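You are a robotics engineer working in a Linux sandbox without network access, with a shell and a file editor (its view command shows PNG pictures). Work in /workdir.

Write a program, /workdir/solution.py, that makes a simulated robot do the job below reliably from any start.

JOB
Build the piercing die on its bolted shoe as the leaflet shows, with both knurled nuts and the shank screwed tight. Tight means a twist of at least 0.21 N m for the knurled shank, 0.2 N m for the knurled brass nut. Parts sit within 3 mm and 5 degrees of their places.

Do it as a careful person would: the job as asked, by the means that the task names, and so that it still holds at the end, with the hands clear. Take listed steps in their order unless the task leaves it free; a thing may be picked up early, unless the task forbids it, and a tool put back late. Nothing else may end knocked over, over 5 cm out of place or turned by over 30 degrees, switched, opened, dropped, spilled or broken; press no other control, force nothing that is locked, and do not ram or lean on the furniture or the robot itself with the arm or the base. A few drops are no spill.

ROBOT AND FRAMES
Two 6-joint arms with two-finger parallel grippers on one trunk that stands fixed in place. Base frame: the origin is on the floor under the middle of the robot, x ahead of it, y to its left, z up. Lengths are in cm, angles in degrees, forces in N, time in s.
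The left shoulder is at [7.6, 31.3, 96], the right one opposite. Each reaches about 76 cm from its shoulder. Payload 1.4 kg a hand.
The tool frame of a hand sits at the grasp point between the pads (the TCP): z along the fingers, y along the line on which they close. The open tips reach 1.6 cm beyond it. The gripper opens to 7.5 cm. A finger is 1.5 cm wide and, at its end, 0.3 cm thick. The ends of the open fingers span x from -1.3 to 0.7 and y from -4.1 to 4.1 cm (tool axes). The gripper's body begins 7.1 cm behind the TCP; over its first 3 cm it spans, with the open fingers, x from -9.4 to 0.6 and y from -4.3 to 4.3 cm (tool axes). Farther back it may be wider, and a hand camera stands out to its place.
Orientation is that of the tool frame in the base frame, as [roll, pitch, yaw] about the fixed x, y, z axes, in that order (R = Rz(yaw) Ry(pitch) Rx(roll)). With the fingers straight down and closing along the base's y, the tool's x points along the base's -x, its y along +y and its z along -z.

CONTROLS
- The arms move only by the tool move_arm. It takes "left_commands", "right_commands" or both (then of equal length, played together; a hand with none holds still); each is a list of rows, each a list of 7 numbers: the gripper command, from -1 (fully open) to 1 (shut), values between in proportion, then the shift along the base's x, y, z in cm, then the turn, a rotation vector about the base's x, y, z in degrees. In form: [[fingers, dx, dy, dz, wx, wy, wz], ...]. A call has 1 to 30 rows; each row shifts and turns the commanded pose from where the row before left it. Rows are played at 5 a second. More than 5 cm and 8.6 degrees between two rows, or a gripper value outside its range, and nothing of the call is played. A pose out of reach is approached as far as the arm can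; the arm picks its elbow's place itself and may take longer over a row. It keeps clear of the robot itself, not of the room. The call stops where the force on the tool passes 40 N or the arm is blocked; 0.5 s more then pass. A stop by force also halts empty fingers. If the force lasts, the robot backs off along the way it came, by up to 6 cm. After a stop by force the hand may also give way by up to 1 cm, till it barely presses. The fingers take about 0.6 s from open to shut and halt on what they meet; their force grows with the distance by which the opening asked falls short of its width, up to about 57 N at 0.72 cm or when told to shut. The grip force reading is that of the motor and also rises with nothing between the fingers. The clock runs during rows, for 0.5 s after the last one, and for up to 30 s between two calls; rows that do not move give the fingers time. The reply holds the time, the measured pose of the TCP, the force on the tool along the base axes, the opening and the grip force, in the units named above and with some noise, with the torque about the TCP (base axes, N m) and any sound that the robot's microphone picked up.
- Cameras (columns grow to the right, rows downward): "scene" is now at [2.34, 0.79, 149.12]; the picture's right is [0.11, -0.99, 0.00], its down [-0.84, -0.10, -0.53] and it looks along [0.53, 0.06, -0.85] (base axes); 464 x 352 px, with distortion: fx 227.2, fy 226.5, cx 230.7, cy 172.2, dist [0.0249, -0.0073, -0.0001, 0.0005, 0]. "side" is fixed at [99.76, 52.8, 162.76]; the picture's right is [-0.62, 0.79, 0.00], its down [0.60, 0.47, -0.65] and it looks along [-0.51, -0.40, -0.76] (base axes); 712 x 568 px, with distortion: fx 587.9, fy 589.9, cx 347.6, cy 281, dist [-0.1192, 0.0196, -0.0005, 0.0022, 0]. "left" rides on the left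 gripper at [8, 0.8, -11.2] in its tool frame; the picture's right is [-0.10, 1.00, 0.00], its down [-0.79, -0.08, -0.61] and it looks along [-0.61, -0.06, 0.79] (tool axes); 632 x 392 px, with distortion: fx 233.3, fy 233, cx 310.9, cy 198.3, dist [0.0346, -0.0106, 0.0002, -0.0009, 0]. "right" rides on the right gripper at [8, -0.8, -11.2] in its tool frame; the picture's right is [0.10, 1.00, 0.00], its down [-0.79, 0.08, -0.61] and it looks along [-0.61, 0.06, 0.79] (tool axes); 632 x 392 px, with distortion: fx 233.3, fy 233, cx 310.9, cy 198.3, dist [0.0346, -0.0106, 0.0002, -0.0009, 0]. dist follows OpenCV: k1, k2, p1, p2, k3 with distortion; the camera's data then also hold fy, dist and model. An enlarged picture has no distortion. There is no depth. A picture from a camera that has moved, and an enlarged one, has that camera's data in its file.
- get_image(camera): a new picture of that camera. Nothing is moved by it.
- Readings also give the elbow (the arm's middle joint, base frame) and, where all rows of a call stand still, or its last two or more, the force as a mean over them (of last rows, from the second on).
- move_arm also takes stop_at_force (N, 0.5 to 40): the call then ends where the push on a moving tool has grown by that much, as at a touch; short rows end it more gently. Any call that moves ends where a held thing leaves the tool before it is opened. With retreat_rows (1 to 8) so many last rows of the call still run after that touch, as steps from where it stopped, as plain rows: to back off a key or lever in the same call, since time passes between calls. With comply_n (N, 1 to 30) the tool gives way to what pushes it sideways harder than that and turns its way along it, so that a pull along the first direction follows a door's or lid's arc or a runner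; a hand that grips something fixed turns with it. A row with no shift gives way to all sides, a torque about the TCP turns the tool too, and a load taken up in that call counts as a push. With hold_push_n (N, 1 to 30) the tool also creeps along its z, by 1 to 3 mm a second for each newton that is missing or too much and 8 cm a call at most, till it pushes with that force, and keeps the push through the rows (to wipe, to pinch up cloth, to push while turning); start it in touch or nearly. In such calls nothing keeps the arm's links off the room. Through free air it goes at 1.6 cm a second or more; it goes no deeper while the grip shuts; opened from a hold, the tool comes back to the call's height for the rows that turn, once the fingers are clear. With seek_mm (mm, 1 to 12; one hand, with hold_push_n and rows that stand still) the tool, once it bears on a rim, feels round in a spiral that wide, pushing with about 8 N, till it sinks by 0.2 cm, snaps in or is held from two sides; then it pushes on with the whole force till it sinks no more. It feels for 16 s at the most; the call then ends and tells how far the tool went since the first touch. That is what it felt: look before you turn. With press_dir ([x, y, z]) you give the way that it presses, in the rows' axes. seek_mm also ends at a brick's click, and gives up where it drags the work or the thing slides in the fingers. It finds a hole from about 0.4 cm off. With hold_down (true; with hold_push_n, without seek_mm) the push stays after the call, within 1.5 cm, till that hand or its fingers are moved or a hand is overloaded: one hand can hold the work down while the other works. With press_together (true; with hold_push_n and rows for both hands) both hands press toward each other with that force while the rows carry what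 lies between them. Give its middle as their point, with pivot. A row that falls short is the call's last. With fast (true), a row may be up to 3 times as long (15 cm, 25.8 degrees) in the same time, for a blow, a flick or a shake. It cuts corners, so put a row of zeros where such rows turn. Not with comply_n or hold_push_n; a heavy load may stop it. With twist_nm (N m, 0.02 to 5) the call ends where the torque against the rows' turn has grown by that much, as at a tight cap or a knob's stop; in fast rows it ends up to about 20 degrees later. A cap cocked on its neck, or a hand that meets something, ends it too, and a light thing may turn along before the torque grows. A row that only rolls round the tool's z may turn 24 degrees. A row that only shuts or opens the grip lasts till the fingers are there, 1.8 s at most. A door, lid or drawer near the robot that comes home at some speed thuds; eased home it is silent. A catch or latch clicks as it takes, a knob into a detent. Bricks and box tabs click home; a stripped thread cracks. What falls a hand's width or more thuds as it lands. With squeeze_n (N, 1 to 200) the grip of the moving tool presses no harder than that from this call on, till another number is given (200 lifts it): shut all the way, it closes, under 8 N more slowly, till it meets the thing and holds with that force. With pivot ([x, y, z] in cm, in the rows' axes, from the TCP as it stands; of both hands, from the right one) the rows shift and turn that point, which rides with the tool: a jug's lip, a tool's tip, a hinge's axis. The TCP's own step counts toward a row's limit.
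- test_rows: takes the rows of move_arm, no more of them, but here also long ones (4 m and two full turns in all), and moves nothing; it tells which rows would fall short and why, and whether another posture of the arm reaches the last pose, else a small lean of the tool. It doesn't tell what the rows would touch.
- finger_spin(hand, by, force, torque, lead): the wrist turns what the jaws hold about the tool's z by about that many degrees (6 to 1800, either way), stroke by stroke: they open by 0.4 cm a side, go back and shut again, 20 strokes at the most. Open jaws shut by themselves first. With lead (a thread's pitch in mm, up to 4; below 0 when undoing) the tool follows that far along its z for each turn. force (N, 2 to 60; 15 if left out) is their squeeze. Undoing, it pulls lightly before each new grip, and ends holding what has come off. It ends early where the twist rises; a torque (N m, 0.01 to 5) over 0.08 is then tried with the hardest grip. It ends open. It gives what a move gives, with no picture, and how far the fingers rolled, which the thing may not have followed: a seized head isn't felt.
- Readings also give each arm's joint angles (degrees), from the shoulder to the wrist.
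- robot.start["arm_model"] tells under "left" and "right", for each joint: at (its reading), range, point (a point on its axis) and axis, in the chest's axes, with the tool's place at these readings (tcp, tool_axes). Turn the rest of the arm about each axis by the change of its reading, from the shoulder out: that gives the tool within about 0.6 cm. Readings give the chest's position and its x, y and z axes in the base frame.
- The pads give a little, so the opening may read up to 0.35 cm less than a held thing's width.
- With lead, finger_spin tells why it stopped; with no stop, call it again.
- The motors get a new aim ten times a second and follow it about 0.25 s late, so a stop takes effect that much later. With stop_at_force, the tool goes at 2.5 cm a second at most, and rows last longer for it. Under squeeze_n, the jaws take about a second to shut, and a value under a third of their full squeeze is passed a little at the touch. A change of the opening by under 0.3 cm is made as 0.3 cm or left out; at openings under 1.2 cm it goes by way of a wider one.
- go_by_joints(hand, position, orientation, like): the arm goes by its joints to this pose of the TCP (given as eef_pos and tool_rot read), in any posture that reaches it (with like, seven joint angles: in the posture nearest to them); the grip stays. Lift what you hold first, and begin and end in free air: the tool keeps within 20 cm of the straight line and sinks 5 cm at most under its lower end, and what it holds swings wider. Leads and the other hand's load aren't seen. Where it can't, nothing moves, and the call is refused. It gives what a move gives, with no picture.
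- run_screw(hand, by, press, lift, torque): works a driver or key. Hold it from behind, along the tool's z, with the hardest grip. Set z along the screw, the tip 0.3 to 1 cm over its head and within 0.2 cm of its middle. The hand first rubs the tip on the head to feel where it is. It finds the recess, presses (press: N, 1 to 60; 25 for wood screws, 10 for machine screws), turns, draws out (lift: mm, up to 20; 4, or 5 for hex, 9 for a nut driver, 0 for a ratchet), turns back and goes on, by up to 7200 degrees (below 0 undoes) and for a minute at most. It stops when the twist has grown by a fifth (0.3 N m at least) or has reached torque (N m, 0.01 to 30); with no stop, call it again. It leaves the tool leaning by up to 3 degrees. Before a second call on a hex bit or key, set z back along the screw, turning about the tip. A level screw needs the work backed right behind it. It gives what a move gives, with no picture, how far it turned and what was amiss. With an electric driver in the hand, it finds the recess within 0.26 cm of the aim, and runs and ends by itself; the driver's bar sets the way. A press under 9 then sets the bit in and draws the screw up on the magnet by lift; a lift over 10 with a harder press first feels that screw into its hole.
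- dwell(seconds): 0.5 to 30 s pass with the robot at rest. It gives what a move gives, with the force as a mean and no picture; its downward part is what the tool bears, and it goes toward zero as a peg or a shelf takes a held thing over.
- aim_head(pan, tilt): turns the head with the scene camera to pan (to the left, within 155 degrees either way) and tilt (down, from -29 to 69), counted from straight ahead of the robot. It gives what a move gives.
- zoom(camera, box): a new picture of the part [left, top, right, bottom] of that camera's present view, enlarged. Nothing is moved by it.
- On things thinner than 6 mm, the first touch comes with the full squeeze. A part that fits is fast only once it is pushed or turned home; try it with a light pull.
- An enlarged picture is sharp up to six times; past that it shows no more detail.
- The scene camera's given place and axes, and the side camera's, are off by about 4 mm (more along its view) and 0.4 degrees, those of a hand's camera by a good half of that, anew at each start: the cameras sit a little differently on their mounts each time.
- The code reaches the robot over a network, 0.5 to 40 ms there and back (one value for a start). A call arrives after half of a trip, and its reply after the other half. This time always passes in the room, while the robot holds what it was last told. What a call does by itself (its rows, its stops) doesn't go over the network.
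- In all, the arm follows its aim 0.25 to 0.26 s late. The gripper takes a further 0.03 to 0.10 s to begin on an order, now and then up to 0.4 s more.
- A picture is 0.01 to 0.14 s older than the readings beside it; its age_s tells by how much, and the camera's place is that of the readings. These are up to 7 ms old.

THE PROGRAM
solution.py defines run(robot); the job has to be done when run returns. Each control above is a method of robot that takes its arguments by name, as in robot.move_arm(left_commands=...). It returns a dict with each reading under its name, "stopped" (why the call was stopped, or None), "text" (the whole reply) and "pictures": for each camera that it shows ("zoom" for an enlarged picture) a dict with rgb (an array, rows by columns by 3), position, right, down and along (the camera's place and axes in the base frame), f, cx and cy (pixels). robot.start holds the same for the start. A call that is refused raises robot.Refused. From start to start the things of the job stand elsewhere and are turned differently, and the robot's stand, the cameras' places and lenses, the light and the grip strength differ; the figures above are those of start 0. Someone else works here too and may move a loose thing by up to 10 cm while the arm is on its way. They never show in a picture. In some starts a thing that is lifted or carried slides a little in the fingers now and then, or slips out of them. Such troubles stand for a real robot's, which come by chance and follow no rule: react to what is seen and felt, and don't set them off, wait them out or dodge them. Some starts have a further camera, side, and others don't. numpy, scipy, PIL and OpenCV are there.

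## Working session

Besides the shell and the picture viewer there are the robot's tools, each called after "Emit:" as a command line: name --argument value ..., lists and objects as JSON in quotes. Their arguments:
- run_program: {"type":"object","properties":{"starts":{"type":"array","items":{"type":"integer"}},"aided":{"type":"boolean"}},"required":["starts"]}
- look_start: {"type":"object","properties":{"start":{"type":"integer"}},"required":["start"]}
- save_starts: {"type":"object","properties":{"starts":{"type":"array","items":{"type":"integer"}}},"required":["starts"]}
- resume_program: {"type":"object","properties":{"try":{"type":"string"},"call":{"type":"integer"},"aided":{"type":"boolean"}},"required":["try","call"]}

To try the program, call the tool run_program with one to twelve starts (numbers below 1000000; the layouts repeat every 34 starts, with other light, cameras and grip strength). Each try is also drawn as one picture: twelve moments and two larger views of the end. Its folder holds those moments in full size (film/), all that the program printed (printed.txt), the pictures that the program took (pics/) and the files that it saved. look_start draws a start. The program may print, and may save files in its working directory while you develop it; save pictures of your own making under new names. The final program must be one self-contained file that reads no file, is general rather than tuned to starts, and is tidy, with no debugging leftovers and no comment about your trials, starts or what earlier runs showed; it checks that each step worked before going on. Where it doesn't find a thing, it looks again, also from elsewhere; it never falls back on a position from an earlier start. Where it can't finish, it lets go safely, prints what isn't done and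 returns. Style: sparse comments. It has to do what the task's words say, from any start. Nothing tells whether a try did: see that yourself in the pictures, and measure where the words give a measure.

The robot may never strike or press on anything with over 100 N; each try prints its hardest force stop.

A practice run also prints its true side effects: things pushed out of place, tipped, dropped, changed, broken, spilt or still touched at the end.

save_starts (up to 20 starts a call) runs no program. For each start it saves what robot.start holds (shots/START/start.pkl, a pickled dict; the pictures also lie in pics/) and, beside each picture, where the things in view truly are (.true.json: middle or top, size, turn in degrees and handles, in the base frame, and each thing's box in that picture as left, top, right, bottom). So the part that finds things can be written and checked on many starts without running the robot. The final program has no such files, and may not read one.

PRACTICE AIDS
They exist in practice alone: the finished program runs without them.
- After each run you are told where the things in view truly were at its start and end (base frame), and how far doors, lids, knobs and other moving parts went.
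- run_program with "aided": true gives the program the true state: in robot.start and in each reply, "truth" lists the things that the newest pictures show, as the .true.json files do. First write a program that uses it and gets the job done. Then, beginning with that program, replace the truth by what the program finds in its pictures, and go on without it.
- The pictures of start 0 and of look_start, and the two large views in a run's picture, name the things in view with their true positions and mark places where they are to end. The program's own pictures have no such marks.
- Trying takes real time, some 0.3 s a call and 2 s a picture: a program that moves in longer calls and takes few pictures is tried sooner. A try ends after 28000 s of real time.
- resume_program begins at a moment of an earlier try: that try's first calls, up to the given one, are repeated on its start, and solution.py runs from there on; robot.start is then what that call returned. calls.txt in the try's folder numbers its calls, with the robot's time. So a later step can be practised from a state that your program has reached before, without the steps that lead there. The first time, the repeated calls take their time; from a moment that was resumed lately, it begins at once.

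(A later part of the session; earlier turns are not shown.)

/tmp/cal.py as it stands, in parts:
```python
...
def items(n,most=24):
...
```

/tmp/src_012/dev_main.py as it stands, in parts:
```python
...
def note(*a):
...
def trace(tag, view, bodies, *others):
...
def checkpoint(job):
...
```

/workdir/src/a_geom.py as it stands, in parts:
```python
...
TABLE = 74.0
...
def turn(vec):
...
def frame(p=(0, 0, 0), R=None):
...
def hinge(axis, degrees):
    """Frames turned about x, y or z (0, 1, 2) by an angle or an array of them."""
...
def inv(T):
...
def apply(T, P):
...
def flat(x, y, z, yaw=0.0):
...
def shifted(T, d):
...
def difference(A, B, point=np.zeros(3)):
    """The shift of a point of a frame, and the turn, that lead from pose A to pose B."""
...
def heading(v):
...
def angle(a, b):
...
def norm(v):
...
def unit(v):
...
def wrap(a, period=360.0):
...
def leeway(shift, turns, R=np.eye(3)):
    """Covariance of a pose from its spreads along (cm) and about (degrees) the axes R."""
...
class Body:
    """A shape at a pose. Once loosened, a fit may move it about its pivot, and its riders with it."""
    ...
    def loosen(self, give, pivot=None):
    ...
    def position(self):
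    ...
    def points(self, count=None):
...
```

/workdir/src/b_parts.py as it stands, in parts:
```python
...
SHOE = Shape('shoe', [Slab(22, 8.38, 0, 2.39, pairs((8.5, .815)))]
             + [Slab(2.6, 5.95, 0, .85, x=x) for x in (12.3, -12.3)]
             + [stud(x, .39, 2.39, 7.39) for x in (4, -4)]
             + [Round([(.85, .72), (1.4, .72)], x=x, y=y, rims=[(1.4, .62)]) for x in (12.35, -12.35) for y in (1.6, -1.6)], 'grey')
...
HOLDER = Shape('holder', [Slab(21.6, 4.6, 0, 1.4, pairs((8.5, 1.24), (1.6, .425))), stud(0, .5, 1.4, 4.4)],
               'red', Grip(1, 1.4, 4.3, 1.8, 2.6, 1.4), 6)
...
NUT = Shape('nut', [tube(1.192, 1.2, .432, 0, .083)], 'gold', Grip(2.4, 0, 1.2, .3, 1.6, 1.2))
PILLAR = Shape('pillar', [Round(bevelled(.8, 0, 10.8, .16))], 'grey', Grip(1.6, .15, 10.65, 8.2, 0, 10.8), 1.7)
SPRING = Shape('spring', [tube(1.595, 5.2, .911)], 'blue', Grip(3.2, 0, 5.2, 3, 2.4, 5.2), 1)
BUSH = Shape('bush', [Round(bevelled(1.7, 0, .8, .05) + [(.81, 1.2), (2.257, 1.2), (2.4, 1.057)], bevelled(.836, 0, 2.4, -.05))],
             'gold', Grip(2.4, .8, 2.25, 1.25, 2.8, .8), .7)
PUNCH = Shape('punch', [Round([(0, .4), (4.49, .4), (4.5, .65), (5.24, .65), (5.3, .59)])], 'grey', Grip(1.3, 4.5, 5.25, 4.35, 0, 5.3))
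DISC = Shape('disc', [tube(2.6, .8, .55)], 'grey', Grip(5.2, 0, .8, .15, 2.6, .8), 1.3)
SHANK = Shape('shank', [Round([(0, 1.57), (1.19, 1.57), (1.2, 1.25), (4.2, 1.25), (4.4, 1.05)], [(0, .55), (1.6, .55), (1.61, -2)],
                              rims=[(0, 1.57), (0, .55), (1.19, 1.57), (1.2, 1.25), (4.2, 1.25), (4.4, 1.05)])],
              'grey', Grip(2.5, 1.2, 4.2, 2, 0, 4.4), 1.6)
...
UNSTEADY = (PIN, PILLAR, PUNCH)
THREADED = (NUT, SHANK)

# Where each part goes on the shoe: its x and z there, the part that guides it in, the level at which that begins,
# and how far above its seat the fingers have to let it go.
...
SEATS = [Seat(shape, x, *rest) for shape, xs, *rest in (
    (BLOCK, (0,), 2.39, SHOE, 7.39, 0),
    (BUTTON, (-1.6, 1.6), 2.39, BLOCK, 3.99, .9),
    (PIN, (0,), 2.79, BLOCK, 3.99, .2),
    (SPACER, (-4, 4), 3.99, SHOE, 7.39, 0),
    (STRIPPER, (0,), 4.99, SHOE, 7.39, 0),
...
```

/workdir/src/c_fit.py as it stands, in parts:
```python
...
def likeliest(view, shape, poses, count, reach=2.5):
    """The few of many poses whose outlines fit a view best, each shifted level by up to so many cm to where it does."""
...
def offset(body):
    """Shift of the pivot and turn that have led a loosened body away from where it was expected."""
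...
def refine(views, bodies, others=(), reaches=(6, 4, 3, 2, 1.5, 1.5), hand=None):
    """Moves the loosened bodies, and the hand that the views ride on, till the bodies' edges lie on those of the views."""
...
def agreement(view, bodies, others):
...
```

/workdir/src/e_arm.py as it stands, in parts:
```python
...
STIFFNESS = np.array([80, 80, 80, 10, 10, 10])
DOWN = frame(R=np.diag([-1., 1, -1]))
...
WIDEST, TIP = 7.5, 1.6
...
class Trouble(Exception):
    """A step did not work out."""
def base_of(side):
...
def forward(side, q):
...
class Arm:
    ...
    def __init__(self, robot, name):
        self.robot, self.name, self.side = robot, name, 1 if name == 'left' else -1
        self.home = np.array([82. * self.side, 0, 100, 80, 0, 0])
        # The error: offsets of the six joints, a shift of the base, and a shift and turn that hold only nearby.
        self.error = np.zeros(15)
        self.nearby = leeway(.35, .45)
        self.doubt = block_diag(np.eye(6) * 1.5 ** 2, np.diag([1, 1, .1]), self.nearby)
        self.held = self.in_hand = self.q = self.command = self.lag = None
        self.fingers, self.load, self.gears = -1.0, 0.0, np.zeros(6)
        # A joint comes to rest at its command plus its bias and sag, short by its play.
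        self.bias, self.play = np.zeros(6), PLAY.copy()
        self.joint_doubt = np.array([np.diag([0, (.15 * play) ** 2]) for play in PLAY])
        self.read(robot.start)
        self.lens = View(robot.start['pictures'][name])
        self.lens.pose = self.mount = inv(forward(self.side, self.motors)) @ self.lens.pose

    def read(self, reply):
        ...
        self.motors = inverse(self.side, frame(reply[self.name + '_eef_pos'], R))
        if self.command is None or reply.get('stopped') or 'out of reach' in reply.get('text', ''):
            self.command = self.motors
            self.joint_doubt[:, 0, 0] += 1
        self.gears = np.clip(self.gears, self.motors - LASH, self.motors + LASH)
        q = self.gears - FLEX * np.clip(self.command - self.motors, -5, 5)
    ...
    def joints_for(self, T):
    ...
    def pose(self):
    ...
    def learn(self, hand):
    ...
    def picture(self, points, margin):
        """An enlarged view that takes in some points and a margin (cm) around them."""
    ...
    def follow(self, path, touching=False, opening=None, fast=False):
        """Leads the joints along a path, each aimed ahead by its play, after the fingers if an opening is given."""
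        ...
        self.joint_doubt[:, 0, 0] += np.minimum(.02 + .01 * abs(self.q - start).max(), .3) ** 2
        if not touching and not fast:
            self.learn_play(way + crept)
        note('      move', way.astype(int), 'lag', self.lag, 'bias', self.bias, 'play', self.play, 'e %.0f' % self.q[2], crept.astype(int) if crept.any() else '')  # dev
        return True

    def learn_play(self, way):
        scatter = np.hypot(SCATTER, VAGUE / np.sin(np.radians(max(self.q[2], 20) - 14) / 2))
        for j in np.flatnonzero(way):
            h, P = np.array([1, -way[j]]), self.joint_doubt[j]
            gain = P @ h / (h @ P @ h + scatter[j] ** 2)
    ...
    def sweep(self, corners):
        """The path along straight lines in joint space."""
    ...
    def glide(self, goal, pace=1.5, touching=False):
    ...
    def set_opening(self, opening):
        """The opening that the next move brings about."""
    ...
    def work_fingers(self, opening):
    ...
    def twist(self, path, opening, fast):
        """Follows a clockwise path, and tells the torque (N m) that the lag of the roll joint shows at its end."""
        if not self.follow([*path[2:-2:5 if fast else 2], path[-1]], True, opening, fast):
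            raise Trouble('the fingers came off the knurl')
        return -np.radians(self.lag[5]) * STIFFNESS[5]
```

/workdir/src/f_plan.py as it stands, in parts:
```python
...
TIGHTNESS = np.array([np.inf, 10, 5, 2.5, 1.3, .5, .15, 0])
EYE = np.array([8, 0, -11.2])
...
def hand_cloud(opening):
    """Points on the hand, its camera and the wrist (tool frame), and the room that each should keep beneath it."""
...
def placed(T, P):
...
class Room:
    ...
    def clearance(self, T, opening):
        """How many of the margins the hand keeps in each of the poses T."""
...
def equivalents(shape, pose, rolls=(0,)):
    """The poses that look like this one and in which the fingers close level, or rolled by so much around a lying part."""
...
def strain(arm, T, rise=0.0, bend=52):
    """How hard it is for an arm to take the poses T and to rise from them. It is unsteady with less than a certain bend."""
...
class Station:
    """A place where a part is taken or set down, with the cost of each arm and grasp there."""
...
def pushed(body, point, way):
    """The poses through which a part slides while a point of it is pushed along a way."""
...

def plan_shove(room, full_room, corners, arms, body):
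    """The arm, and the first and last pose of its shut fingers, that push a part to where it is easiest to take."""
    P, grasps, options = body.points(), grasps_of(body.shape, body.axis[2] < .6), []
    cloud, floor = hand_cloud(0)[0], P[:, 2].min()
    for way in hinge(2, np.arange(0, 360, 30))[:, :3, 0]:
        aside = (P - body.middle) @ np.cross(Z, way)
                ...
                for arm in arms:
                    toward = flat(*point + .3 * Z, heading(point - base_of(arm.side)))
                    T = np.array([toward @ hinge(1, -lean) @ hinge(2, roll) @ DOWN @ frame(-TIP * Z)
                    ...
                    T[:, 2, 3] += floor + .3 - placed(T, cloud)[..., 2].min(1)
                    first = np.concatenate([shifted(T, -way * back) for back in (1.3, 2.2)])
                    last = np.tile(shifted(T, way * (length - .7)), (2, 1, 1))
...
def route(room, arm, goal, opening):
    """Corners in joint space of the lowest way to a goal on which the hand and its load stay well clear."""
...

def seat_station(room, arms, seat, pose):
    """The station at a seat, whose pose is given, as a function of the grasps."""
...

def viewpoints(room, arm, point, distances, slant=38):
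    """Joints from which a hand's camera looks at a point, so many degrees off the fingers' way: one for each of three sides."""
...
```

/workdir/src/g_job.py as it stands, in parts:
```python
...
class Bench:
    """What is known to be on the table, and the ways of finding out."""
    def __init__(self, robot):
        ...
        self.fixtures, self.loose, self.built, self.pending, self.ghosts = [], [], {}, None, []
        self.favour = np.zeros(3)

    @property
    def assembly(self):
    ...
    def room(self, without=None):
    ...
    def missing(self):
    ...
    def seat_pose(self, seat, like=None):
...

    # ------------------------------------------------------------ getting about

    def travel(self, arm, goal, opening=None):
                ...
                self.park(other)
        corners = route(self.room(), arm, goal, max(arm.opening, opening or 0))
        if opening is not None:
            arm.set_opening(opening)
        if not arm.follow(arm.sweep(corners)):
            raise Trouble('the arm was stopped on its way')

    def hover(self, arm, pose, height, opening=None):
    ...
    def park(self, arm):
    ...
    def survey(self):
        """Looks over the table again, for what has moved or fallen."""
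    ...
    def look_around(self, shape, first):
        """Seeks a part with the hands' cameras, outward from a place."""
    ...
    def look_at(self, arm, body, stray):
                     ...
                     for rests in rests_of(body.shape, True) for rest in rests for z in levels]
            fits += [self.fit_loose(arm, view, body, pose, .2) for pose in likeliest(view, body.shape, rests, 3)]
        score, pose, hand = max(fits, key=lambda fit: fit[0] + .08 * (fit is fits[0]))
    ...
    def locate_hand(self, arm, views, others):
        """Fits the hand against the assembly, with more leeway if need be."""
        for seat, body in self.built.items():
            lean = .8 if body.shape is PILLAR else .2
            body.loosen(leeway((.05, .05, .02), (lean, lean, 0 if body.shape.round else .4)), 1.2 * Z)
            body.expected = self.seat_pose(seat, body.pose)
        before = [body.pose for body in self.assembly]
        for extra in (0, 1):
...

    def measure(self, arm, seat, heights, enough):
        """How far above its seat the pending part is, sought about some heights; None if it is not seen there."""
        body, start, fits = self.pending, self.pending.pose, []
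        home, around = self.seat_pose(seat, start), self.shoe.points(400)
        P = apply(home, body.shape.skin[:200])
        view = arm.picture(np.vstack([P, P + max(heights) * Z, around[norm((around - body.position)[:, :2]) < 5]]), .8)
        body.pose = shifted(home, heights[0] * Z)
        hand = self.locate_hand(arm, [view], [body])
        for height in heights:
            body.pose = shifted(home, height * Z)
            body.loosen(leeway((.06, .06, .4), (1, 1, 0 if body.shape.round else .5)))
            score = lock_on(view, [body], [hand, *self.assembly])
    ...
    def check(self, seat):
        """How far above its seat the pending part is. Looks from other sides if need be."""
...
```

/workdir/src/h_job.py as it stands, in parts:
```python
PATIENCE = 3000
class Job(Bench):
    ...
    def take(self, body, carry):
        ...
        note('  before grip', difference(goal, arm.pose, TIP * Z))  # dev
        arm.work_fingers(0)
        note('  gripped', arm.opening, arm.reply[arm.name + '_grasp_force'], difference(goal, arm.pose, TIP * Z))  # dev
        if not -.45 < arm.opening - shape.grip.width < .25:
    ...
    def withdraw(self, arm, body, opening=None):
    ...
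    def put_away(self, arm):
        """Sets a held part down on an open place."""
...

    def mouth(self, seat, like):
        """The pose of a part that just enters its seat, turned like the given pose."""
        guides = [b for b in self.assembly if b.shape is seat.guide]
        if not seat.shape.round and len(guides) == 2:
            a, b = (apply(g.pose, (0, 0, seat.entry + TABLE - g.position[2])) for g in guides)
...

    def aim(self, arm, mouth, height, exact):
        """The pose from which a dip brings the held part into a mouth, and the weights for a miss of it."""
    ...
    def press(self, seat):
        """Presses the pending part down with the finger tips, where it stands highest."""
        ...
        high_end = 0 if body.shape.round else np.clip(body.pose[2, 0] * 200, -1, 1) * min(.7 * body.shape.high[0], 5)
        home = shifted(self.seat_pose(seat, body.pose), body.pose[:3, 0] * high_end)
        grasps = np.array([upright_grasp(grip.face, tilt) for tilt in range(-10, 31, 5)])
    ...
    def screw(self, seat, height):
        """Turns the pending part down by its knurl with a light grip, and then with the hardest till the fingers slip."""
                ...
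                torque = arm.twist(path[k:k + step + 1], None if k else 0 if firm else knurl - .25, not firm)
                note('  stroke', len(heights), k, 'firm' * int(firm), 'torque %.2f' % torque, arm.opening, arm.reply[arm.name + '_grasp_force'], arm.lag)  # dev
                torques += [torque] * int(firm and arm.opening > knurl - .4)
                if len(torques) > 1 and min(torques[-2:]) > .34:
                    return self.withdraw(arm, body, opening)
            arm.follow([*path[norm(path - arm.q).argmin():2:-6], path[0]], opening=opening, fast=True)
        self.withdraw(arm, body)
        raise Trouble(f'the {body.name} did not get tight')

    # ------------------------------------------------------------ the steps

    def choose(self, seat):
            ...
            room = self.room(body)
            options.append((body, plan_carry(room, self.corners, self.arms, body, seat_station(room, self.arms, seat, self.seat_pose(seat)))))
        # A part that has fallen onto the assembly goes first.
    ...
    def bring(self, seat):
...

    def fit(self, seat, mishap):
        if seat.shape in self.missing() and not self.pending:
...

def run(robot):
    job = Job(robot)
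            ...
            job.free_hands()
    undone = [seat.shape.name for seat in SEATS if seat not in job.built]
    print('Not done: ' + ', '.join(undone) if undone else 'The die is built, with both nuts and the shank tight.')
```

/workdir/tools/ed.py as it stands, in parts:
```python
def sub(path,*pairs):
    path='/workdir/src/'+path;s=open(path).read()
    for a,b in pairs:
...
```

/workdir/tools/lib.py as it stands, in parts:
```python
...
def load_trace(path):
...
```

View /workdir/pics/m.png

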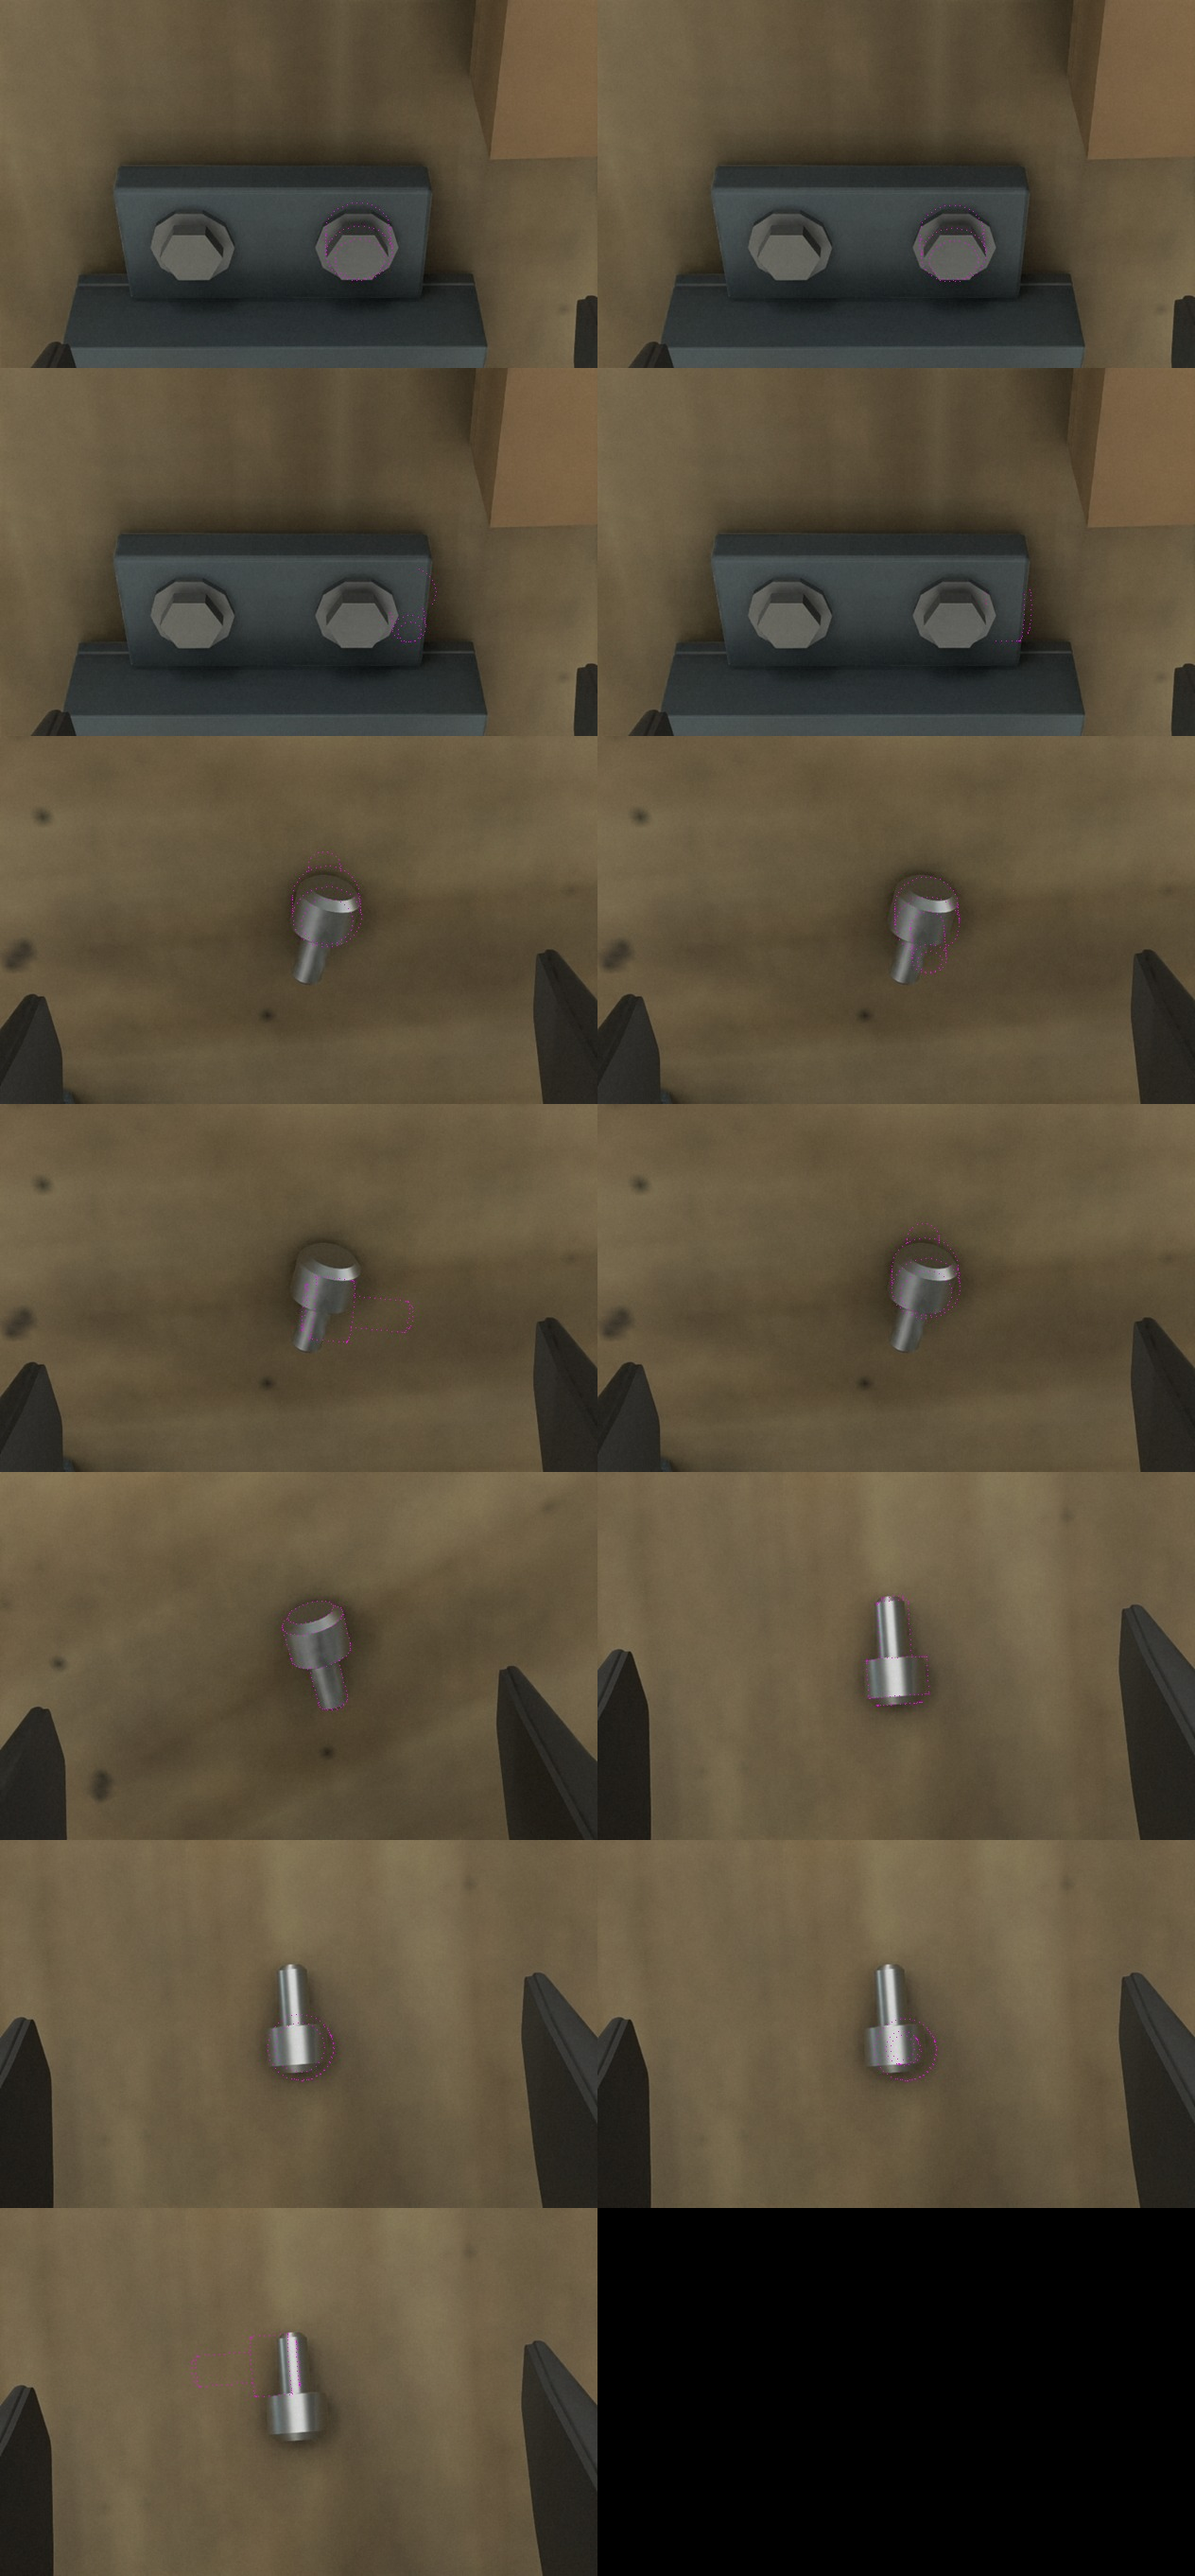

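```bash
cd /workdir; cat tools/ed.py; cp -r src /tmp/src_015; cat > /tmp/e1.py <<'E'
exec(open('/workdir/tools/ed.py').read())
import re
def S(f,a,b):
    p='/workdir/src/'+f;t=open(p).read();assert t.count(a)==1,(f,a[:60],t.count(a));open(p,'w').write(t.replace(a,b))
def B(f,a,z,b):
    p='/workdir/src/'+f;t=open(p).read();i=t.index(a);j=t.index(z,i);open(p,'w').write(t[:i]+b+t[j:])
# ---- arm
S('e_arm.py',"""        if self.command is None or reply.get('stopped') or 'out of reach' in reply.get('text', ''):
            self.command = self.motors
            self.joint_doubt[:, 0, 0] += 1
""","""        if self.command is None or reply.get('stopped') or 'out of reach' in reply.get('text', ''):
            self.command, self.adrift = self.motors, True
            self.joint_doubt[:, 0, 0] += .2
""")
S('e_arm.py',"""        if not touching and not fast:
            self.learn_play(way + crept)
""","""        if not touching and not fast:
            # After a stop, or where the joints are far off, it is the commanded pose that was reckoned wrong.
            astray = difference(forward(self.side, self.motors), forward(self.side, self.motors + self.lag))
            if self.adrift or norm(astray[:3]) > 1.8 or norm(astray[3:]) > 3:
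                self.command, self.adrift = self.command - self.lag, np.count_nonzero(way) < 5
                note('      resync', astray)  # dev
            else:
                self.learn_play(way + crept)
""")
S('e_arm.py',"""self.fingers, self.load, self.gears = -1.0, 0.0, np.zeros(6)""","""self.fingers, self.load, self.gears, self.adrift = -1.0, 0.0, np.zeros(6), True""")
S('e_arm.py','''        """Follows a clockwise path, and tells the torque (N m) that the lag of the roll joint shows at its end."""
        if not self.follow([*path[2:-2:5 if fast else 2], path[-1]], True, opening, fast):
            raise Trouble('the fingers came off the knurl')
        return -np.radians(self.lag[5]) * STIFFNESS[5]''','''        """Follows a clockwise path. Tells the torque (N m) that the roll joint's lag shows at its end, or None if it was stopped."""
        if self.follow([*path[2:-2:5 if fast else 2], path[-1]], True, opening, fast):
            return -np.radians(self.lag[5]) * STIFFNESS[5]''')
# ---- plan
B('f_plan.py','def seat_station','def viewpoints','''def seat_station(room, arms, seat, pose, grasps):
    poses = equivalents(seat.shape, shifted(pose, seat.drop * Z))
    rise = seat.entry - seat.z - seat.drop + 2
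    station = Station(room, arms, grasps, poses, seat.shape.grip.width + .7, rise, 24, 64, sight=pose[:3, 3] + Z * (seat.entry - seat.z + .5))
    # The foot of a long part is hidden from a camera right above it.
    slant = np.degrees(np.arccos(unit(placed(grasps, EYE[None])[:, 0])[:, 2]))
    station.cost += (np.maximum(20 - slant, 0) / 5) ** 2 * (seat.shape in (PILLAR, PUNCH))
    return station


''')
B('f_plan.py',"                    toward = flat(*point + .3 * Z","                    first = np.concatenate","""                    T = finger_tip_poses(arm, point + .3 * Z)
""")
S('f_plan.py',"    cloud, floor = hand_cloud(0)[0], P[:, 2].min()\n","    floor = P[:, 2].min()\n")
S('f_plan.py','def plan_shove(','''def finger_tip_poses(arm, point):
    """Poses with the tips of the shut fingers at a point."""
    toward = flat(*point, heading(point - base_of(arm.side)))
    T = np.array([toward @ hinge(1, -lean) @ hinge(2, roll) @ DOWN @ frame(-TIP * Z) for lean in range(0, 46, 15) for roll in range(-90, 91, 45)])
    T[:, 2, 3] += point[2] - placed(T, hand_cloud(0)[0])[..., 2].min(1)
    return T


def plan_nudge(room, arms, points, out, top):
    """The arm and the pose with which shut fingers stand just off an upright face, near one of some points on it."""
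    options = []
    for arm in arms:
        for point in points:
            T = finger_tip_poses(arm, point)
            P = placed(T, hand_cloud(0)[0])
            T[:, :3, 3] += np.outer(.6 - np.where(P[..., 2] < top + .4, (P - point) @ out, 9).min(1), out)
            cost = strain(arm, T, 4, 58) + strain(arm, shifted(T, -2 * out)) + 10 * (1 + T[:, 2, 2]) + 2 * arm.parked
            cost += TIGHTNESS[room.clearance(T, 0)] + TIGHTNESS[room.clearance(shifted(T, 2 * Z - .8 * out), 0)]
            options.append((cost.min() + .3 * norm(point - points[0]), arm, T[cost.argmin()]))
    best = min(options, key=lambda option: option[0])
    return best[1:] if np.isfinite(best[0]) else None


def plan_shove(''')
# ---- bench
S('b_parts.py',"THREADED = (NUT, SHANK)\n","THREADED = (NUT, SHANK)\nAFLOAT = (PILLAR, SPRING, BUSH, PUNCH, DISC, SHANK)\n")
S('g_job.py','''    # ------------------------------------------------------------ getting about
''','''    def guided(self, seat, z, like):
        """The pose of a part that its guide holds at a level over the shoe's foot, turned like the given pose."""
        guides = [b for b in self.assembly if b.shape is seat.guide]
        if not seat.shape.round and len(guides) == 2:
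            a, b = (apply(g.pose, (0, 0, z + TABLE - g.position[2])) for g in guides)
            place, yaw = (a + b) / 2, heading(a - b)
        else:
            place = apply(self.shoe.pose, (seat.x, 0, z))
            guide = min(guides, key=lambda g: norm(g.position - place))
            if guide is not self.shoe:
                own = next(s for s, body in self.built.items() if body is guide)
                place = apply(guide.pose @ inv(self.seat_pose(own, guide.pose)), place)
            yaw = heading(guide.pose[:3, 0])
        turned = heading(like[:3, 0])
        return flat(*place[:2], TABLE + z, turned if seat.shape.round else turned + wrap(yaw - turned, 180))

    # ------------------------------------------------------------ getting about
''')
S('g_job.py','''        corners = route(self.room(), arm, goal, max(arm.opening, opening or 0))
        if opening is not None:
            arm.set_opening(opening)
        if not arm.follow(arm.sweep(corners)):
            raise Trouble('the arm was stopped on its way')
''','''        room, widest = self.room(), max(arm.opening, opening or 0)
        corners = route(room, arm, goal, widest)
        cramped = opening is not None and room.clearance(arm.pose[None], widest)[0] < 5
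        for leg in [corners[:2], corners[1:]] if cramped else [corners]:
            if opening is not None and leg[-1] is goal:
                arm.set_opening(opening)
            if not arm.follow(arm.sweep(leg)):
                raise Trouble('the arm was stopped on its way')
''')
S('g_job.py','''            lean = .8 if body.shape is PILLAR else .2
            body.loosen(leeway((.05, .05, .02), (lean, lean, 0 if body.shape.round else .4)), 1.2 * Z)
            body.expected = self.seat_pose(seat, body.pose)
''','''            stray, lean, spin = {PILLAR: (.05, 1.2, 0), HOLDER: (.13, .2, 1.2)}.get(body.shape, (.05, .2, 0 if body.shape.round else .4))
            body.loosen(leeway((stray, stray, .02), (lean, lean, spin)), 1.2 * Z)
            body.expected = self.guided(seat, seat.z, body.pose) if body.shape.round else self.seat_pose(seat, body.pose)
            body.riders = [b for b in self.assembly if body.shape is HOLDER and b.shape in AFLOAT]
''')
S('g_job.py','''        home, around = self.seat_pose(seat, start), self.shoe.points(400)
''','''        home, around = self.guided(seat, seat.z, start), self.shoe.points(400)
''')
S('g_job.py','''        hand = self.locate_hand(arm, [view], [body])
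        for height in heights:
''','''        hand = self.locate_hand(arm, [view], [body])
        home = self.guided(seat, seat.z, start)
        for height in heights:
''')
S('g_job.py','''    def measure(self''','''    def look_at_assembly(self, arm):
        view = arm.picture(np.vstack([body.points(200) for body in self.assembly if body.shape in (SHOE, HOLDER)]), .8)
        others = [self.pending] if self.pending else []
        hand = self.locate_hand(arm, [view], others)
        refine([view], self.assembly, [hand, *others], (3, 2, 1.5), hand)
        trace('assembly', view, self.assembly, hand, *others)  # dev
        arm.learn(hand)

    def measure(self''')
S('g_job.py',"likeliest(view, body.shape, rests, 3)","likeliest(view, body.shape, rests, 6)")
# ---- job
B('h_job.py','    def mouth(self','    def aim(self','''    def mouth(self, seat, like):
        return self.guided(seat, seat.entry, like)

''')
S('h_job.py',"seat_station(room, self.arms, seat, self.seat_pose(seat))","partial(seat_station, room, self.arms, seat, self.seat_pose(seat))")
S('h_job.py','''        arm.work_fingers(0)
        note('  gripped\'''','''        if norm(difference(goal, arm.pose, TIP * Z)[:3]) > .7:
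            self.withdraw(arm, body)
            raise Trouble(f'the fingers did not get around the {body.name}')
        arm.work_fingers(0)
        note('  gripped\'''')
S('h_job.py','''        home = shifted(self.seat_pose(seat, body.pose), body.pose[:3, 0] * high_end)''','''        home = shifted(self.guided(seat, seat.z, body.pose), body.pose[:3, 0] * high_end)''')
S('h_job.py','''                note('  stroke', len(heights), k, 'firm' * int(firm), 'torque %.2f' % torque, arm.opening, arm.reply[arm.name + '_grasp_force'], arm.lag)  # dev
                torques += [torque] * int(firm and arm.opening > knurl - .4)
                if len(torques) > 1 and min(torques[-2:]) > .34:
                    return self.withdraw(arm, body, opening)
            arm.follow([*path[norm(path - arm.q).argmin():2:-6], path[0]], opening=opening, fast=True)
''','''                note('  stroke', len(heights), k, 'firm' * int(firm), 'torque %.2f' % (-9 if torque is None else torque), arm.opening, arm.reply[arm.name + '_grasp_force'], arm.lag)  # dev
                if torque is None or arm.opening < knurl - .4:
                    break
                torques += [torque] * int(firm)
                if sum(torque > .33 for torque in torques[-3:]) > 1:
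                    return self.withdraw(arm, body, opening)
            arm.follow([*path[norm(path - arm.q).argmin():2:-6], path[0]], opening=opening, fast=not arm.adrift)
''')
S('h_job.py','''    # ------------------------------------------------------------ the steps
''','''    def centre_holder(self, tolerance):
        """Pushes the holder back over the shoe, from where the pillars' play has let it go. Tells whether it is there."""
        seat, holder = next(item for item in self.built.items() if item[0].shape is HOLDER)
        # Each face: its outward way, the point that counts, and the points at which it may be pushed.
        faces = [(side * Y, 8.5 * end * X, [(x * end, 2.3 * side, 0) for x in (9.8, 6)]) for end in (1, -1) for side in (1, -1)]
        faces += [(end * X, 0 * X, [(10.8 * end, 0, 0)]) for end in (1, -1)]

        def excess(face):
            return (apply(inv(self.seat_pose(seat, holder.pose)) @ holder.pose, face[1]) - face[1]) @ face[0]

        for _ in range(5):
            face = max(faces, key=excess)
            note('  HOLDER off', np.array([excess(f) for f in faces[::2]]))  # dev
            if excess(face) < tolerance:
                return True
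            out, top = holder.pose[:3, :3] @ face[0], holder.position[2] + 1.4
            plan = plan_nudge(self.room(), self.arms, apply(holder.pose, np.array(face[2])), out, top)
            if not plan:
                break
            arm, start = plan
            note('  NUDGE', arm.name, out, start[:3, 3], 'tilt %.0f' % angle(start[:3, 2], -Z), 'elbow %.0f' % arm.joints_for(start)[2])  # dev
            self.hover(arm, start, 3, 0)
            self.look_at_assembly(arm)
            if excess(face) < .6 * tolerance:
                continue
            arm.glide(start, 1)
            push = .5
            while excess(face) > .06 and push < 3:
                push += max(excess(face), .15)
                arm.glide(shifted(start, -push * out), .5, touching=True)
                self.look_at_assembly(arm)
                note('  nudged %.2f' % push, np.array([excess(f) for f in faces[::2]]), difference(start, arm.pose, TIP * Z))  # dev
            arm.glide(start, 1)
            arm.glide(shifted(start, 3 * Z))
            self.look_at_assembly(arm)
        return max(map(excess, faces)) < tolerance

    # ------------------------------------------------------------ the steps
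''')
B('h_job.py','    def fit(self','def run(robot)','''    def fit(self, seat):
        if seat.shape in self.missing() and not self.pending:
            self.look_around(seat.shape, self.mishap)
        if not self.pending and seat.shape in self.missing():
            self.pending = Body(seat.shape, self.seat_pose(seat))
        if not self.pending:
            if seat.shape is PUNCH:
                self.centre_holder(.17)
            self.bring(seat)
        height = self.check(seat)
        checkpoint(self)  # dev
        if seat.shape in THREADED and height < seat.drop + .3:
            self.screw(seat, height)
            height = self.check(seat)
        for limit in (.2, .25) * (seat.shape not in THREADED):
            if height > limit:
                if seat.shape is PUNCH:
                    self.centre_holder(.09)
                self.press(seat)
                height = self.check(seat)
        if height > .33:
            if seat.shape not in THREADED or height > seat.drop:
                self.loose.append(self.pending)
                self.pending = None
            raise Trouble(f'the {seat.shape.name} stands {10 * height:.0f} mm high')
        self.built[seat], self.pending = self.pending, None

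    def finish(self):
        arm = min(self.arms, key=lambda arm: arm.parked)
        for joints in viewpoints(self.room(), arm, self.shoe.middle + 5 * Z, (24, 28, 32))[:1]:
            self.travel(arm, joints)
            self.look_at_assembly(arm)
        if not self.centre_holder(.15) and not self.centre_holder(.22):
            raise Trouble('the holder stands off centre')
        self.finished = True

    def free_hands(self):
        for arm in self.arms:
            if arm.held:
                self.put_away(arm)
            elif arm.opening > .25 and arm.reply[arm.name + '_grasp_force'] > 5:
                arm.work_fingers(arm.opening + 1.4)
            self.park(arm)

    def persist(self, step):
        """Does a step; after a mishap it frees the hands, looks anew and comes from another side."""
        self.mishap = self.shoe.position
        for attempt in range(10):
            if max(arm.reply['t'] for arm in self.arms) > PATIENCE:
                raise Trouble('the job has taken too long')
            self.favour = turn(Z * 140 * attempt) @ X * (attempt > 1)
            try:
                if attempt:
                    self.free_hands()
                    self.survey()
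                return step()
            except Exception as trouble:
                print(f'Trying again: {trouble}')
                note('TROUBLE', '' if isinstance(trouble, Trouble) else traceback.format_exc())  # dev
                self.mishap = next((arm.pose[:3, 3] for arm in self.arms if not arm.parked), self.mishap)
        raise Trouble('a step failed ten times')

    def build(self):
        for seat in SEATS:
            if seat not in self.built:  # dev
                self.persist(partial(self.fit, seat))  # dev
            checkpoint(self)  # dev
            continue  # dev
            self.persist(partial(self.fit, seat))
        self.persist(self.finish)


''')
S('h_job.py','''    undone = [seat.shape.name for seat in SEATS if seat not in job.built]
''','''    undone = [seat.shape.name for seat in SEATS if seat not in job.built] + ['centring of the holder'] * (not job.finished)
''')
S('g_job.py',"""        self.favour = np.zeros(3)

""","""        self.favour, self.mishap, self.finished = np.zeros(3), None, False

""")
E
python3 /tmp/e1.py; head -20 src/a_geom.py; sed -n '/^def rests_of/,/^def /p' src/d_find.py; cat tools/brief.py
```

```text
def sub(path,*pairs):
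    path='/workdir/src/'+path;s=open(path).read()
    for a,b in pairs:
        assert s.count(a)==1,(path,a,s.count(a));s=s.replace(a,b)
    open(path,'w').write(s)
def between(path,a,b,new):
    path='/workdir/src/'+path;s=open(path).read();assert s.count(a)==1,(a,s.count(a));i=s.index(a);j=s.index(b,i+1) if b else len(s)
    open(path,'w').write(s[:i]+new+s[j:])
from collections import namedtuple
from contextlib import suppress
from functools import cached_property, lru_cache

import cv2
import numpy as np
from scipy.linalg import block_diag
from scipy.spatial.transform import Rotation

X, Y, Z = np.eye(3)
TABLE = 74.0


# ---------------------------------------------------------------- frames

def turn(vec):
    return cv2.Rodrigues(np.radians(np.asarray(vec, float)))[0]


def turn_of(R):
def rests_of(shape, upset=False):
    """The kinds of pose in which a shape may rest on a level top at the origin: as it is laid out, or also after a fall."""
    if not shape.round:
        return [[flat(0, 0, 0, yaw) for yaw in np.arange(0, 360 if shape is RACK else 180, 40 / shape.radius)]]
    kinds = [[np.eye(4)]]
    if upset and shape not in REVERSIBLE:
        kinds.append([frame(shape.high[2] * Z) @ hinge(1, 180)])
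    if shape in (SHANK, PIN) or upset and shape is not DISC:
        yaws = np.arange(0, 180 if shape in REVERSIBLE else 360, min(20, 25 / shape.radius))
        kinds.append([flat(0, 0, 0, yaw) @ shape.lying for yaw in yaws])
    return kinds


def take_overview(robot, pan=0, tilt=57):
import sys,re
for f in sys.argv[1:]:
    out=[];last=None
    for l in open(f):
        w=l.split()
        if len(w)>8 and w[2].isupper() and 'cost' in l: out.append('%s %s%s c%.0f t%s e%s'%(w[2][:3],w[4][0],'' if 'final' in l else '>',float(w[6]),w[8],w[10]))
        elif 'SCREW' in l: out[-1]+=' (%s n%s t%s e%s)'%(w[3][0],w[4],w[6],w[8])
        elif 'SHOVE' in l: out.append('SHOVE '+w[3])
        elif 'PRESS' in l and 'fake' not in f: out.append('PRESS')
        elif 'probed' in l: out[-1]+=' p'
        elif w and not w[0].isdigit(): out.append('!! '+l.strip()[:70])
        if w and w[0].isdigit(): last=w[1]
    print(f.split('/')[-2],'t',last,':',' | '.join(out))
```

```bash
cd /workdir; sed -i 's/from functools import cached_property, lru_cache/from functools import cached_property, lru_cache, partial/' src/a_geom.py; sed -i "s/        elif 'PRESS' in l/        elif 'NUDGE' in l: out.append('NUDGE')\n        elif 'PRESS' in l/" tools/brief.py; for s in 4 7; do echo == $s; grep "stroke\|SCREW" runs/015_start$s/log.txt | awk '/SCREW/{printf "\n%s %s %s %s %s %s %s: ",$3,$4,$5,$6,$7,$8,$9; next} /firm/{printf "F%s ",$8; next} {printf "%s ",$7}'; echo; done; grep "stroke\|SCREW" runs/015_start5/log.txt | head -30 | awk '/SCREW/{printf "\n%s %s %s %s %s %s %s: ",$3,$4,$5,$6,$7,$8,$9; next} /firm/{printf "F%s ",$8; next} {printf "%s ",$7}'; cat tools/fake.py
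```

```text
== 4

SCREW right 37 tilt 30 elbow 56: 0.10 0.14 0.04 0.06 0.10 0.11 0.03 0.08 0.14 0.10 -0.00 -0.00 0.09 F0.10 F0.11 F0.13 F0.19 F0.06 F0.09 F0.09 F0.07 F0.55 F0.35 
SCREW left 37 tilt 35 elbow 57: 0.02 -0.00 0.03 0.06 0.10 0.11 0.10 -0.00 0.07 0.17 0.07 0.00 0.19 F0.08 F0.14 F0.06 F0.06 F0.12 F0.16 F0.12 F0.15 F0.51 F0.56 
SCREW right 34 tilt 45 elbow 55: 0.10 0.13 0.04 0.10 0.02 0.11 0.06 0.14 0.01 0.01 0.08 0.07 0.19 0.11 F0.11 F0.18 F0.23 F0.12 F0.16 F0.15 F0.08 F0.12 F0.52 F0.11 
SCREW right 33 tilt 45 elbow 55: F0.61 F0.58 F0.36 F0.65 
== 7

SCREW left 53 tilt 15 elbow 55: 0.01 0.09 0.07 0.06 0.02 0.05 0.06 0.01 0.05 F0.05 F0.04 F0.00 F0.01 F0.07 F0.01 F0.07 F0.70 F0.39 
SCREW left 57 tilt 15 elbow 75: 0.04 0.03 0.05 0.07 0.12 0.10 0.09 0.11 0.05 F0.03 F0.05 F0.04 F0.25 F0.56 F0.67 
SCREW left 58 tilt 15 elbow 56: 0.06 0.03 0.02 0.01 0.05 -0.03 0.03 0.01 -0.00 F0.02 F0.05 F0.17 F0.82 F0.42 

SCREW right 57 tilt 15 elbow 89: 0.10 0.06 0.12 0.09 0.07 0.03 0.04 0.04 0.09 F0.02 F0.11 F0.09 F0.27 F0.29 F0.33 F0.44 F0.24 
SCREW right 57 tilt 15 elbow 89: F0.44 
SCREW right 57 tilt 15 elbow 89: F0.49 F0.32 F0.63 F0.48 
SCREW right 57 tilt 15 elbow 78: 0.15 0.08 0.08 0.05 # dry run of solution.py with a friction-only arm and perfect vision: python3 tools/fake.py START
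import sys,os,pickle,numpy as np
S=int(sys.argv[1]);d='/tmp/fake_start%d'%S;os.system('rm -rf %s;mkdir -p %s'%(d,d));os.chdir(d)
out=sys.stdout
G={'__name__':'sol'};exec(compile(open('/workdir/solution.py').read(),'/workdir/solution.py','exec'),G);globals().update({k:v for k,v in G.items() if k[0]!='_'})
rng=np.random.default_rng(S)
class Fake:
    Refused=ValueError
    def __init__(s):
        s.start=pickle.load(open('/workdir/shots/%d/start.pkl'%S,'rb'));s.t=0;s.pics=0
        s.cmd={n:frame(s.start[n+'_eef_pos'],Rotation.from_euler('xyz',s.start[n+'_tool_rot'],degrees=True).as_matrix()) for n in('left','right')}
        s.q={n:inverse(1 if n=='left' else -1,s.cmd[n]) for n in s.cmd};s.w={n:7.5 for n in s.cmd};s.width=0
    def move_arm(s,**kw):
        r=dict(stopped=None,text='')
        for n in s.cmd:
            side=1 if n=='left' else -1;rows=kw.get(n+'_commands',[]);assert len(rows)<=30
            arm=JOB[0].arms[n=='right']
            for row in rows:
                k=3 if kw.get('fast') else 1
                assert norm(row[1:4])<=5*k and norm(row[4:])<=8.6*k and -1<=row[0]<=1 and all(type(x) in(float,int) for x in row),row
                s.cmd[n]=frame(s.cmd[n][:3,3]+row[1:4],turn(row[4:])@s.cmd[n][:3,:3]);a=inverse(side,s.cmd[n])+arm.sag(s.q[n])
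                p=PLAY+rng.normal(size=6)*SCATTER*.7;s.q[n]=np.clip(s.q[n],a-abs(p),a+abs(p));s.t+=.2
                s.w[n]=max((1-row[0])*3.75,s.width-.05)
            T=forward(side,s.q[n]);r.update({n+'_eef_pos':T[:3,3],n+'_tool_rot':Rotation.from_matrix(T[:3,:3]).as_euler('xyz',degrees=True),n+'_gripper_width':s.w[n],n+'_ft_force':[0,0,0],n+'_moment':[0,0,0],n+'_grasp_force':50*(s.w[n]<s.width)})
        s.t+=.5;r['t']=s.t;return r
    def zoom(s,camera,box):
        s.pics+=1;assert len(box)==4 and box[2]>box[0] and box[3]>box[1]
        return dict(pictures=dict(zoom=s.start['pictures'][camera]))
R=Fake();JOB=[]
def lock(view,bodies,others=(),hand=None):
    for b in [*bodies,hand]:
        if b is not None and b.give is not None: b.spread=b.give*.05
    return .9
FOUND=[Body(G['SH'][n],T) for n,T in pickle.load(open('/workdir/shots/%d/found.pkl'%S,'rb'))]
class Ov:
    y=next(b for b in FOUND if b.name=='shoe').position[1];corners=np.array([[23,y-64,74],[85,y-64,74],[85,y+64,74],[23,y+64,74.]])
    def leaflet(s): return next((b for b in FOUND if b.name=='leaflet'),None)
    def confirms(s,*a): return True
def find(ov,known,wanted,upset=False,ghosts=()):
    got=[];wanted=list(wanted)
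    for b in FOUND:
        if b.shape in wanted and b not in known: got.append(b);wanted.remove(b.shape)
    return got
G.update(lock_on=lock,refine=lambda views,bodies,others=(),reaches=0,hand=None:lock(views,bodies,others,hand),agreement=lambda *a:.9,trace=lambda *a:0,checkpoint=lambda j:0,
         take_overview=lambda *a:Ov(),find_parts=find)
_init=Job.__init__
def init(self,robot): JOB[:]=[self];_init(self,robot)
Job.__init__=init
_take=Job.take
def take(self,body,*a): R.width=body.shape.grip.width;return _take(self,body,*a)
Job.take=take
_shove=Job.shove
def shove(self,body):
    R.width=0;plan=plan_shove(self.room(body),self.room(),self.corners,self.arms,body)
    if plan:
        a,b=(apply(T,TIP*Z) for T in plan[1:]);way=unit((b-a)*(1,1,0));P=body.points();P=P[abs((P-a)@np.cross(Z,way))<.6];p=P[(P@way).argmin()]
        new=pushed(body,p,way*((b-p)@way+.7))[-1]
    _s=self.survey
    def sv(): body.pose=new;_s()
    self.survey=sv
    try: _shove(self,body)
    finally: del self.survey
Job.shove=shove
H={}
_measure=Job.measure
def measure(self,arm,seat,heights,enough):
    H['now']=seat;h=H.setdefault(seat,.8 if seat.shape in THREADED else .5 if rng.random()<.25 else 0)
    return _measure(self,arm,seat,[h],enough)
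Job.measure=measure
_press=Job.press
def press(self,seat): R.width=0;_press(self,seat);H[seat]=0
Job.press=press
_twist=Arm.twist
def twist(self,path,opening,fast):
    seat=H['now'];R.width=2*seat.shape.high[0];_twist(self,path,opening,fast);step=4
    H[seat]-=(len(path)-1)*step/360*.125
    t=max(-H[seat],0)/.125*360/16*.2
    if self.fingers<.9 and t>.2: t=.2;H[seat]=-.125*16/360
    if t>.55: t=.55;H[seat]=-.125*44/360
    return t
Arm.twist=twist
G['run'](R)
print(S,'t %.0f pics %d calls %d'%(R.t,R.pics,DEV['calls']),file=out)
```

```bash
cd /workdir; cat > /tmp/h.py <<'E'
exec(open('/workdir/tools/lib.py').read())
np.set_printoptions(precision=2,suppress=True,linewidth=200)
class A:
    def __init__(s,h): s.pose=h.pose;s.h=h
    def hand(s,*views): return Body(s.h.shape,s.pose,list(views)).loosen(leeway(.12,.3),np.zeros(3))
for run,n in [a.split(':') for a in sys.argv[1:]]:
    f=sorted(glob.glob('/workdir/runs/015_start%s/tr/%04d_check*.pkl'%(run,int(n))))[0]
    v,bodies,others=load_trace(f)
    b=Bench.__new__(Bench);b.shoe=bodies[1];b.shoe.give=None;b.built=dict(zip(SEATS,bodies[2:]));pend=bodies[0]
    for s,x in b.built.items():
        if x.shape in AFLOAT or x.shape is HOLDER: x.pose=b.seat_pose(s,x.pose)
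    t=time.time();hand=b.locate_hand(A(others[0]),[v],[pend]);refine([v],b.assembly,[hand,pend],(3,2,1.5),hand)
    s,h=next(i for i in b.built.items() if i[0].shape is HOLDER)
    print(run,n,'%.2f'%agreement(v,b.assembly,[hand,pend]),'holder',difference(b.seat_pose(s,h.pose),h.pose),'sd',np.sqrt(np.diag(h.spread)),'hand',offset(hand),'%.1fs'%(time.time()-t))
E
python3 /tmp/h.py 5:711 5:743 5:751 5:776 5:805 5:878 7:751 2:904 4:920 4:928 4:935 4:1022 4:1030 4:1038 4:1072 4:1096; grep "check holder" runs/015_start*/log.txt
```

```text
5 711 0.86 holder [-0.01  0.01 -0.01 -0.02 -0.    0.01] sd [0.03 0.09 0.02 0.19 0.2  0.12] hand [ 0.   -0.01  0.01  0.08  0.03  0.  ] 0.7s
5 743 0.76 holder [-0.04 -0.06 -0.   -0.05  0.01 -0.21] sd [0.03 0.04 0.02 0.15 0.18 0.16] hand [-0.01 -0.06  0.01  0.05 -0.07 -0.09] 1.9s
5 751 0.74 holder [-0.02 -0.07 -0.   -0.14 -0.02 -1.18] sd [0.03 0.04 0.02 0.15 0.18 0.19] hand [-0.01 -0.04  0.   -0.21 -0.02 -0.69] 1.9s
5 776 0.84 holder [ 0.01 -0.01 -0.   -0.02 -0.01 -1.93] sd [0.03 0.05 0.02 0.18 0.19 0.15] hand [-0.02 -0.01 -0.01 -0.05  0.06 -0.51] 0.6s
5 805 0.85 holder [-0.05 -0.03 -0.01 -0.04  0.02 -0.77] sd [0.03 0.06 0.02 0.18 0.19 0.12] hand [-0.02 -0.02  0.    0.02  0.03 -0.18] 0.6s
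5 878 0.79 holder [ 0.07  0.01  0.    0.03 -0.04 -2.3 ] sd [0.03 0.06 0.02 0.17 0.19 0.14] hand [ 0.03  0.01 -0.02 -0.01  0.09 -0.05] 1.7s
runs/015_start2/log.txt:628 781   check holder 0.94 [-0.14 -0.03 -0.11 -0.25  0.51 -0.04] hand [ 0.15 -0.14 -0.07 -0.29  0.56 -0.02]
runs/015_start4/log.txt:590 762   check holder 0.91 [ 0.06  0.05 -0.01 -0.02  0.25 -0.11] hand [ 0.06 -0.09  0.07 -0.03 -0.29 -0.19]
runs/015_start5/log.txt:563 796   check holder 0.94 [ 0.03 -0.06 -0.07 -0.19 -0.06 -0.25] hand [ 0.08  0.09  0.03 -0.17 -0.38 -0.01]
runs/015_start7/log.txt:585 746   check holder 0.91 [ 0.05  0.01  0.01  0.02  0.18 -0.26] hand [-0.01 -0.04  0.06  0.14 -0.15 -0.14]Traceback (most recent call last):
  File "/tmp/h.py", line 7, in <module>
    f=sorted(glob.glob('/workdir/runs/015_start%s/tr/%04d_check*.pkl'%(run,int(n))))[0]
      ~~~~~~~~~~~~~~~~~~~~~~~~~~~~~~~~~~~~~~~~~~~~~~~~~~~~~~~~~~~~~~~~~~~~~~~~~~~~~~^^^
IndexError: list index out of range
```

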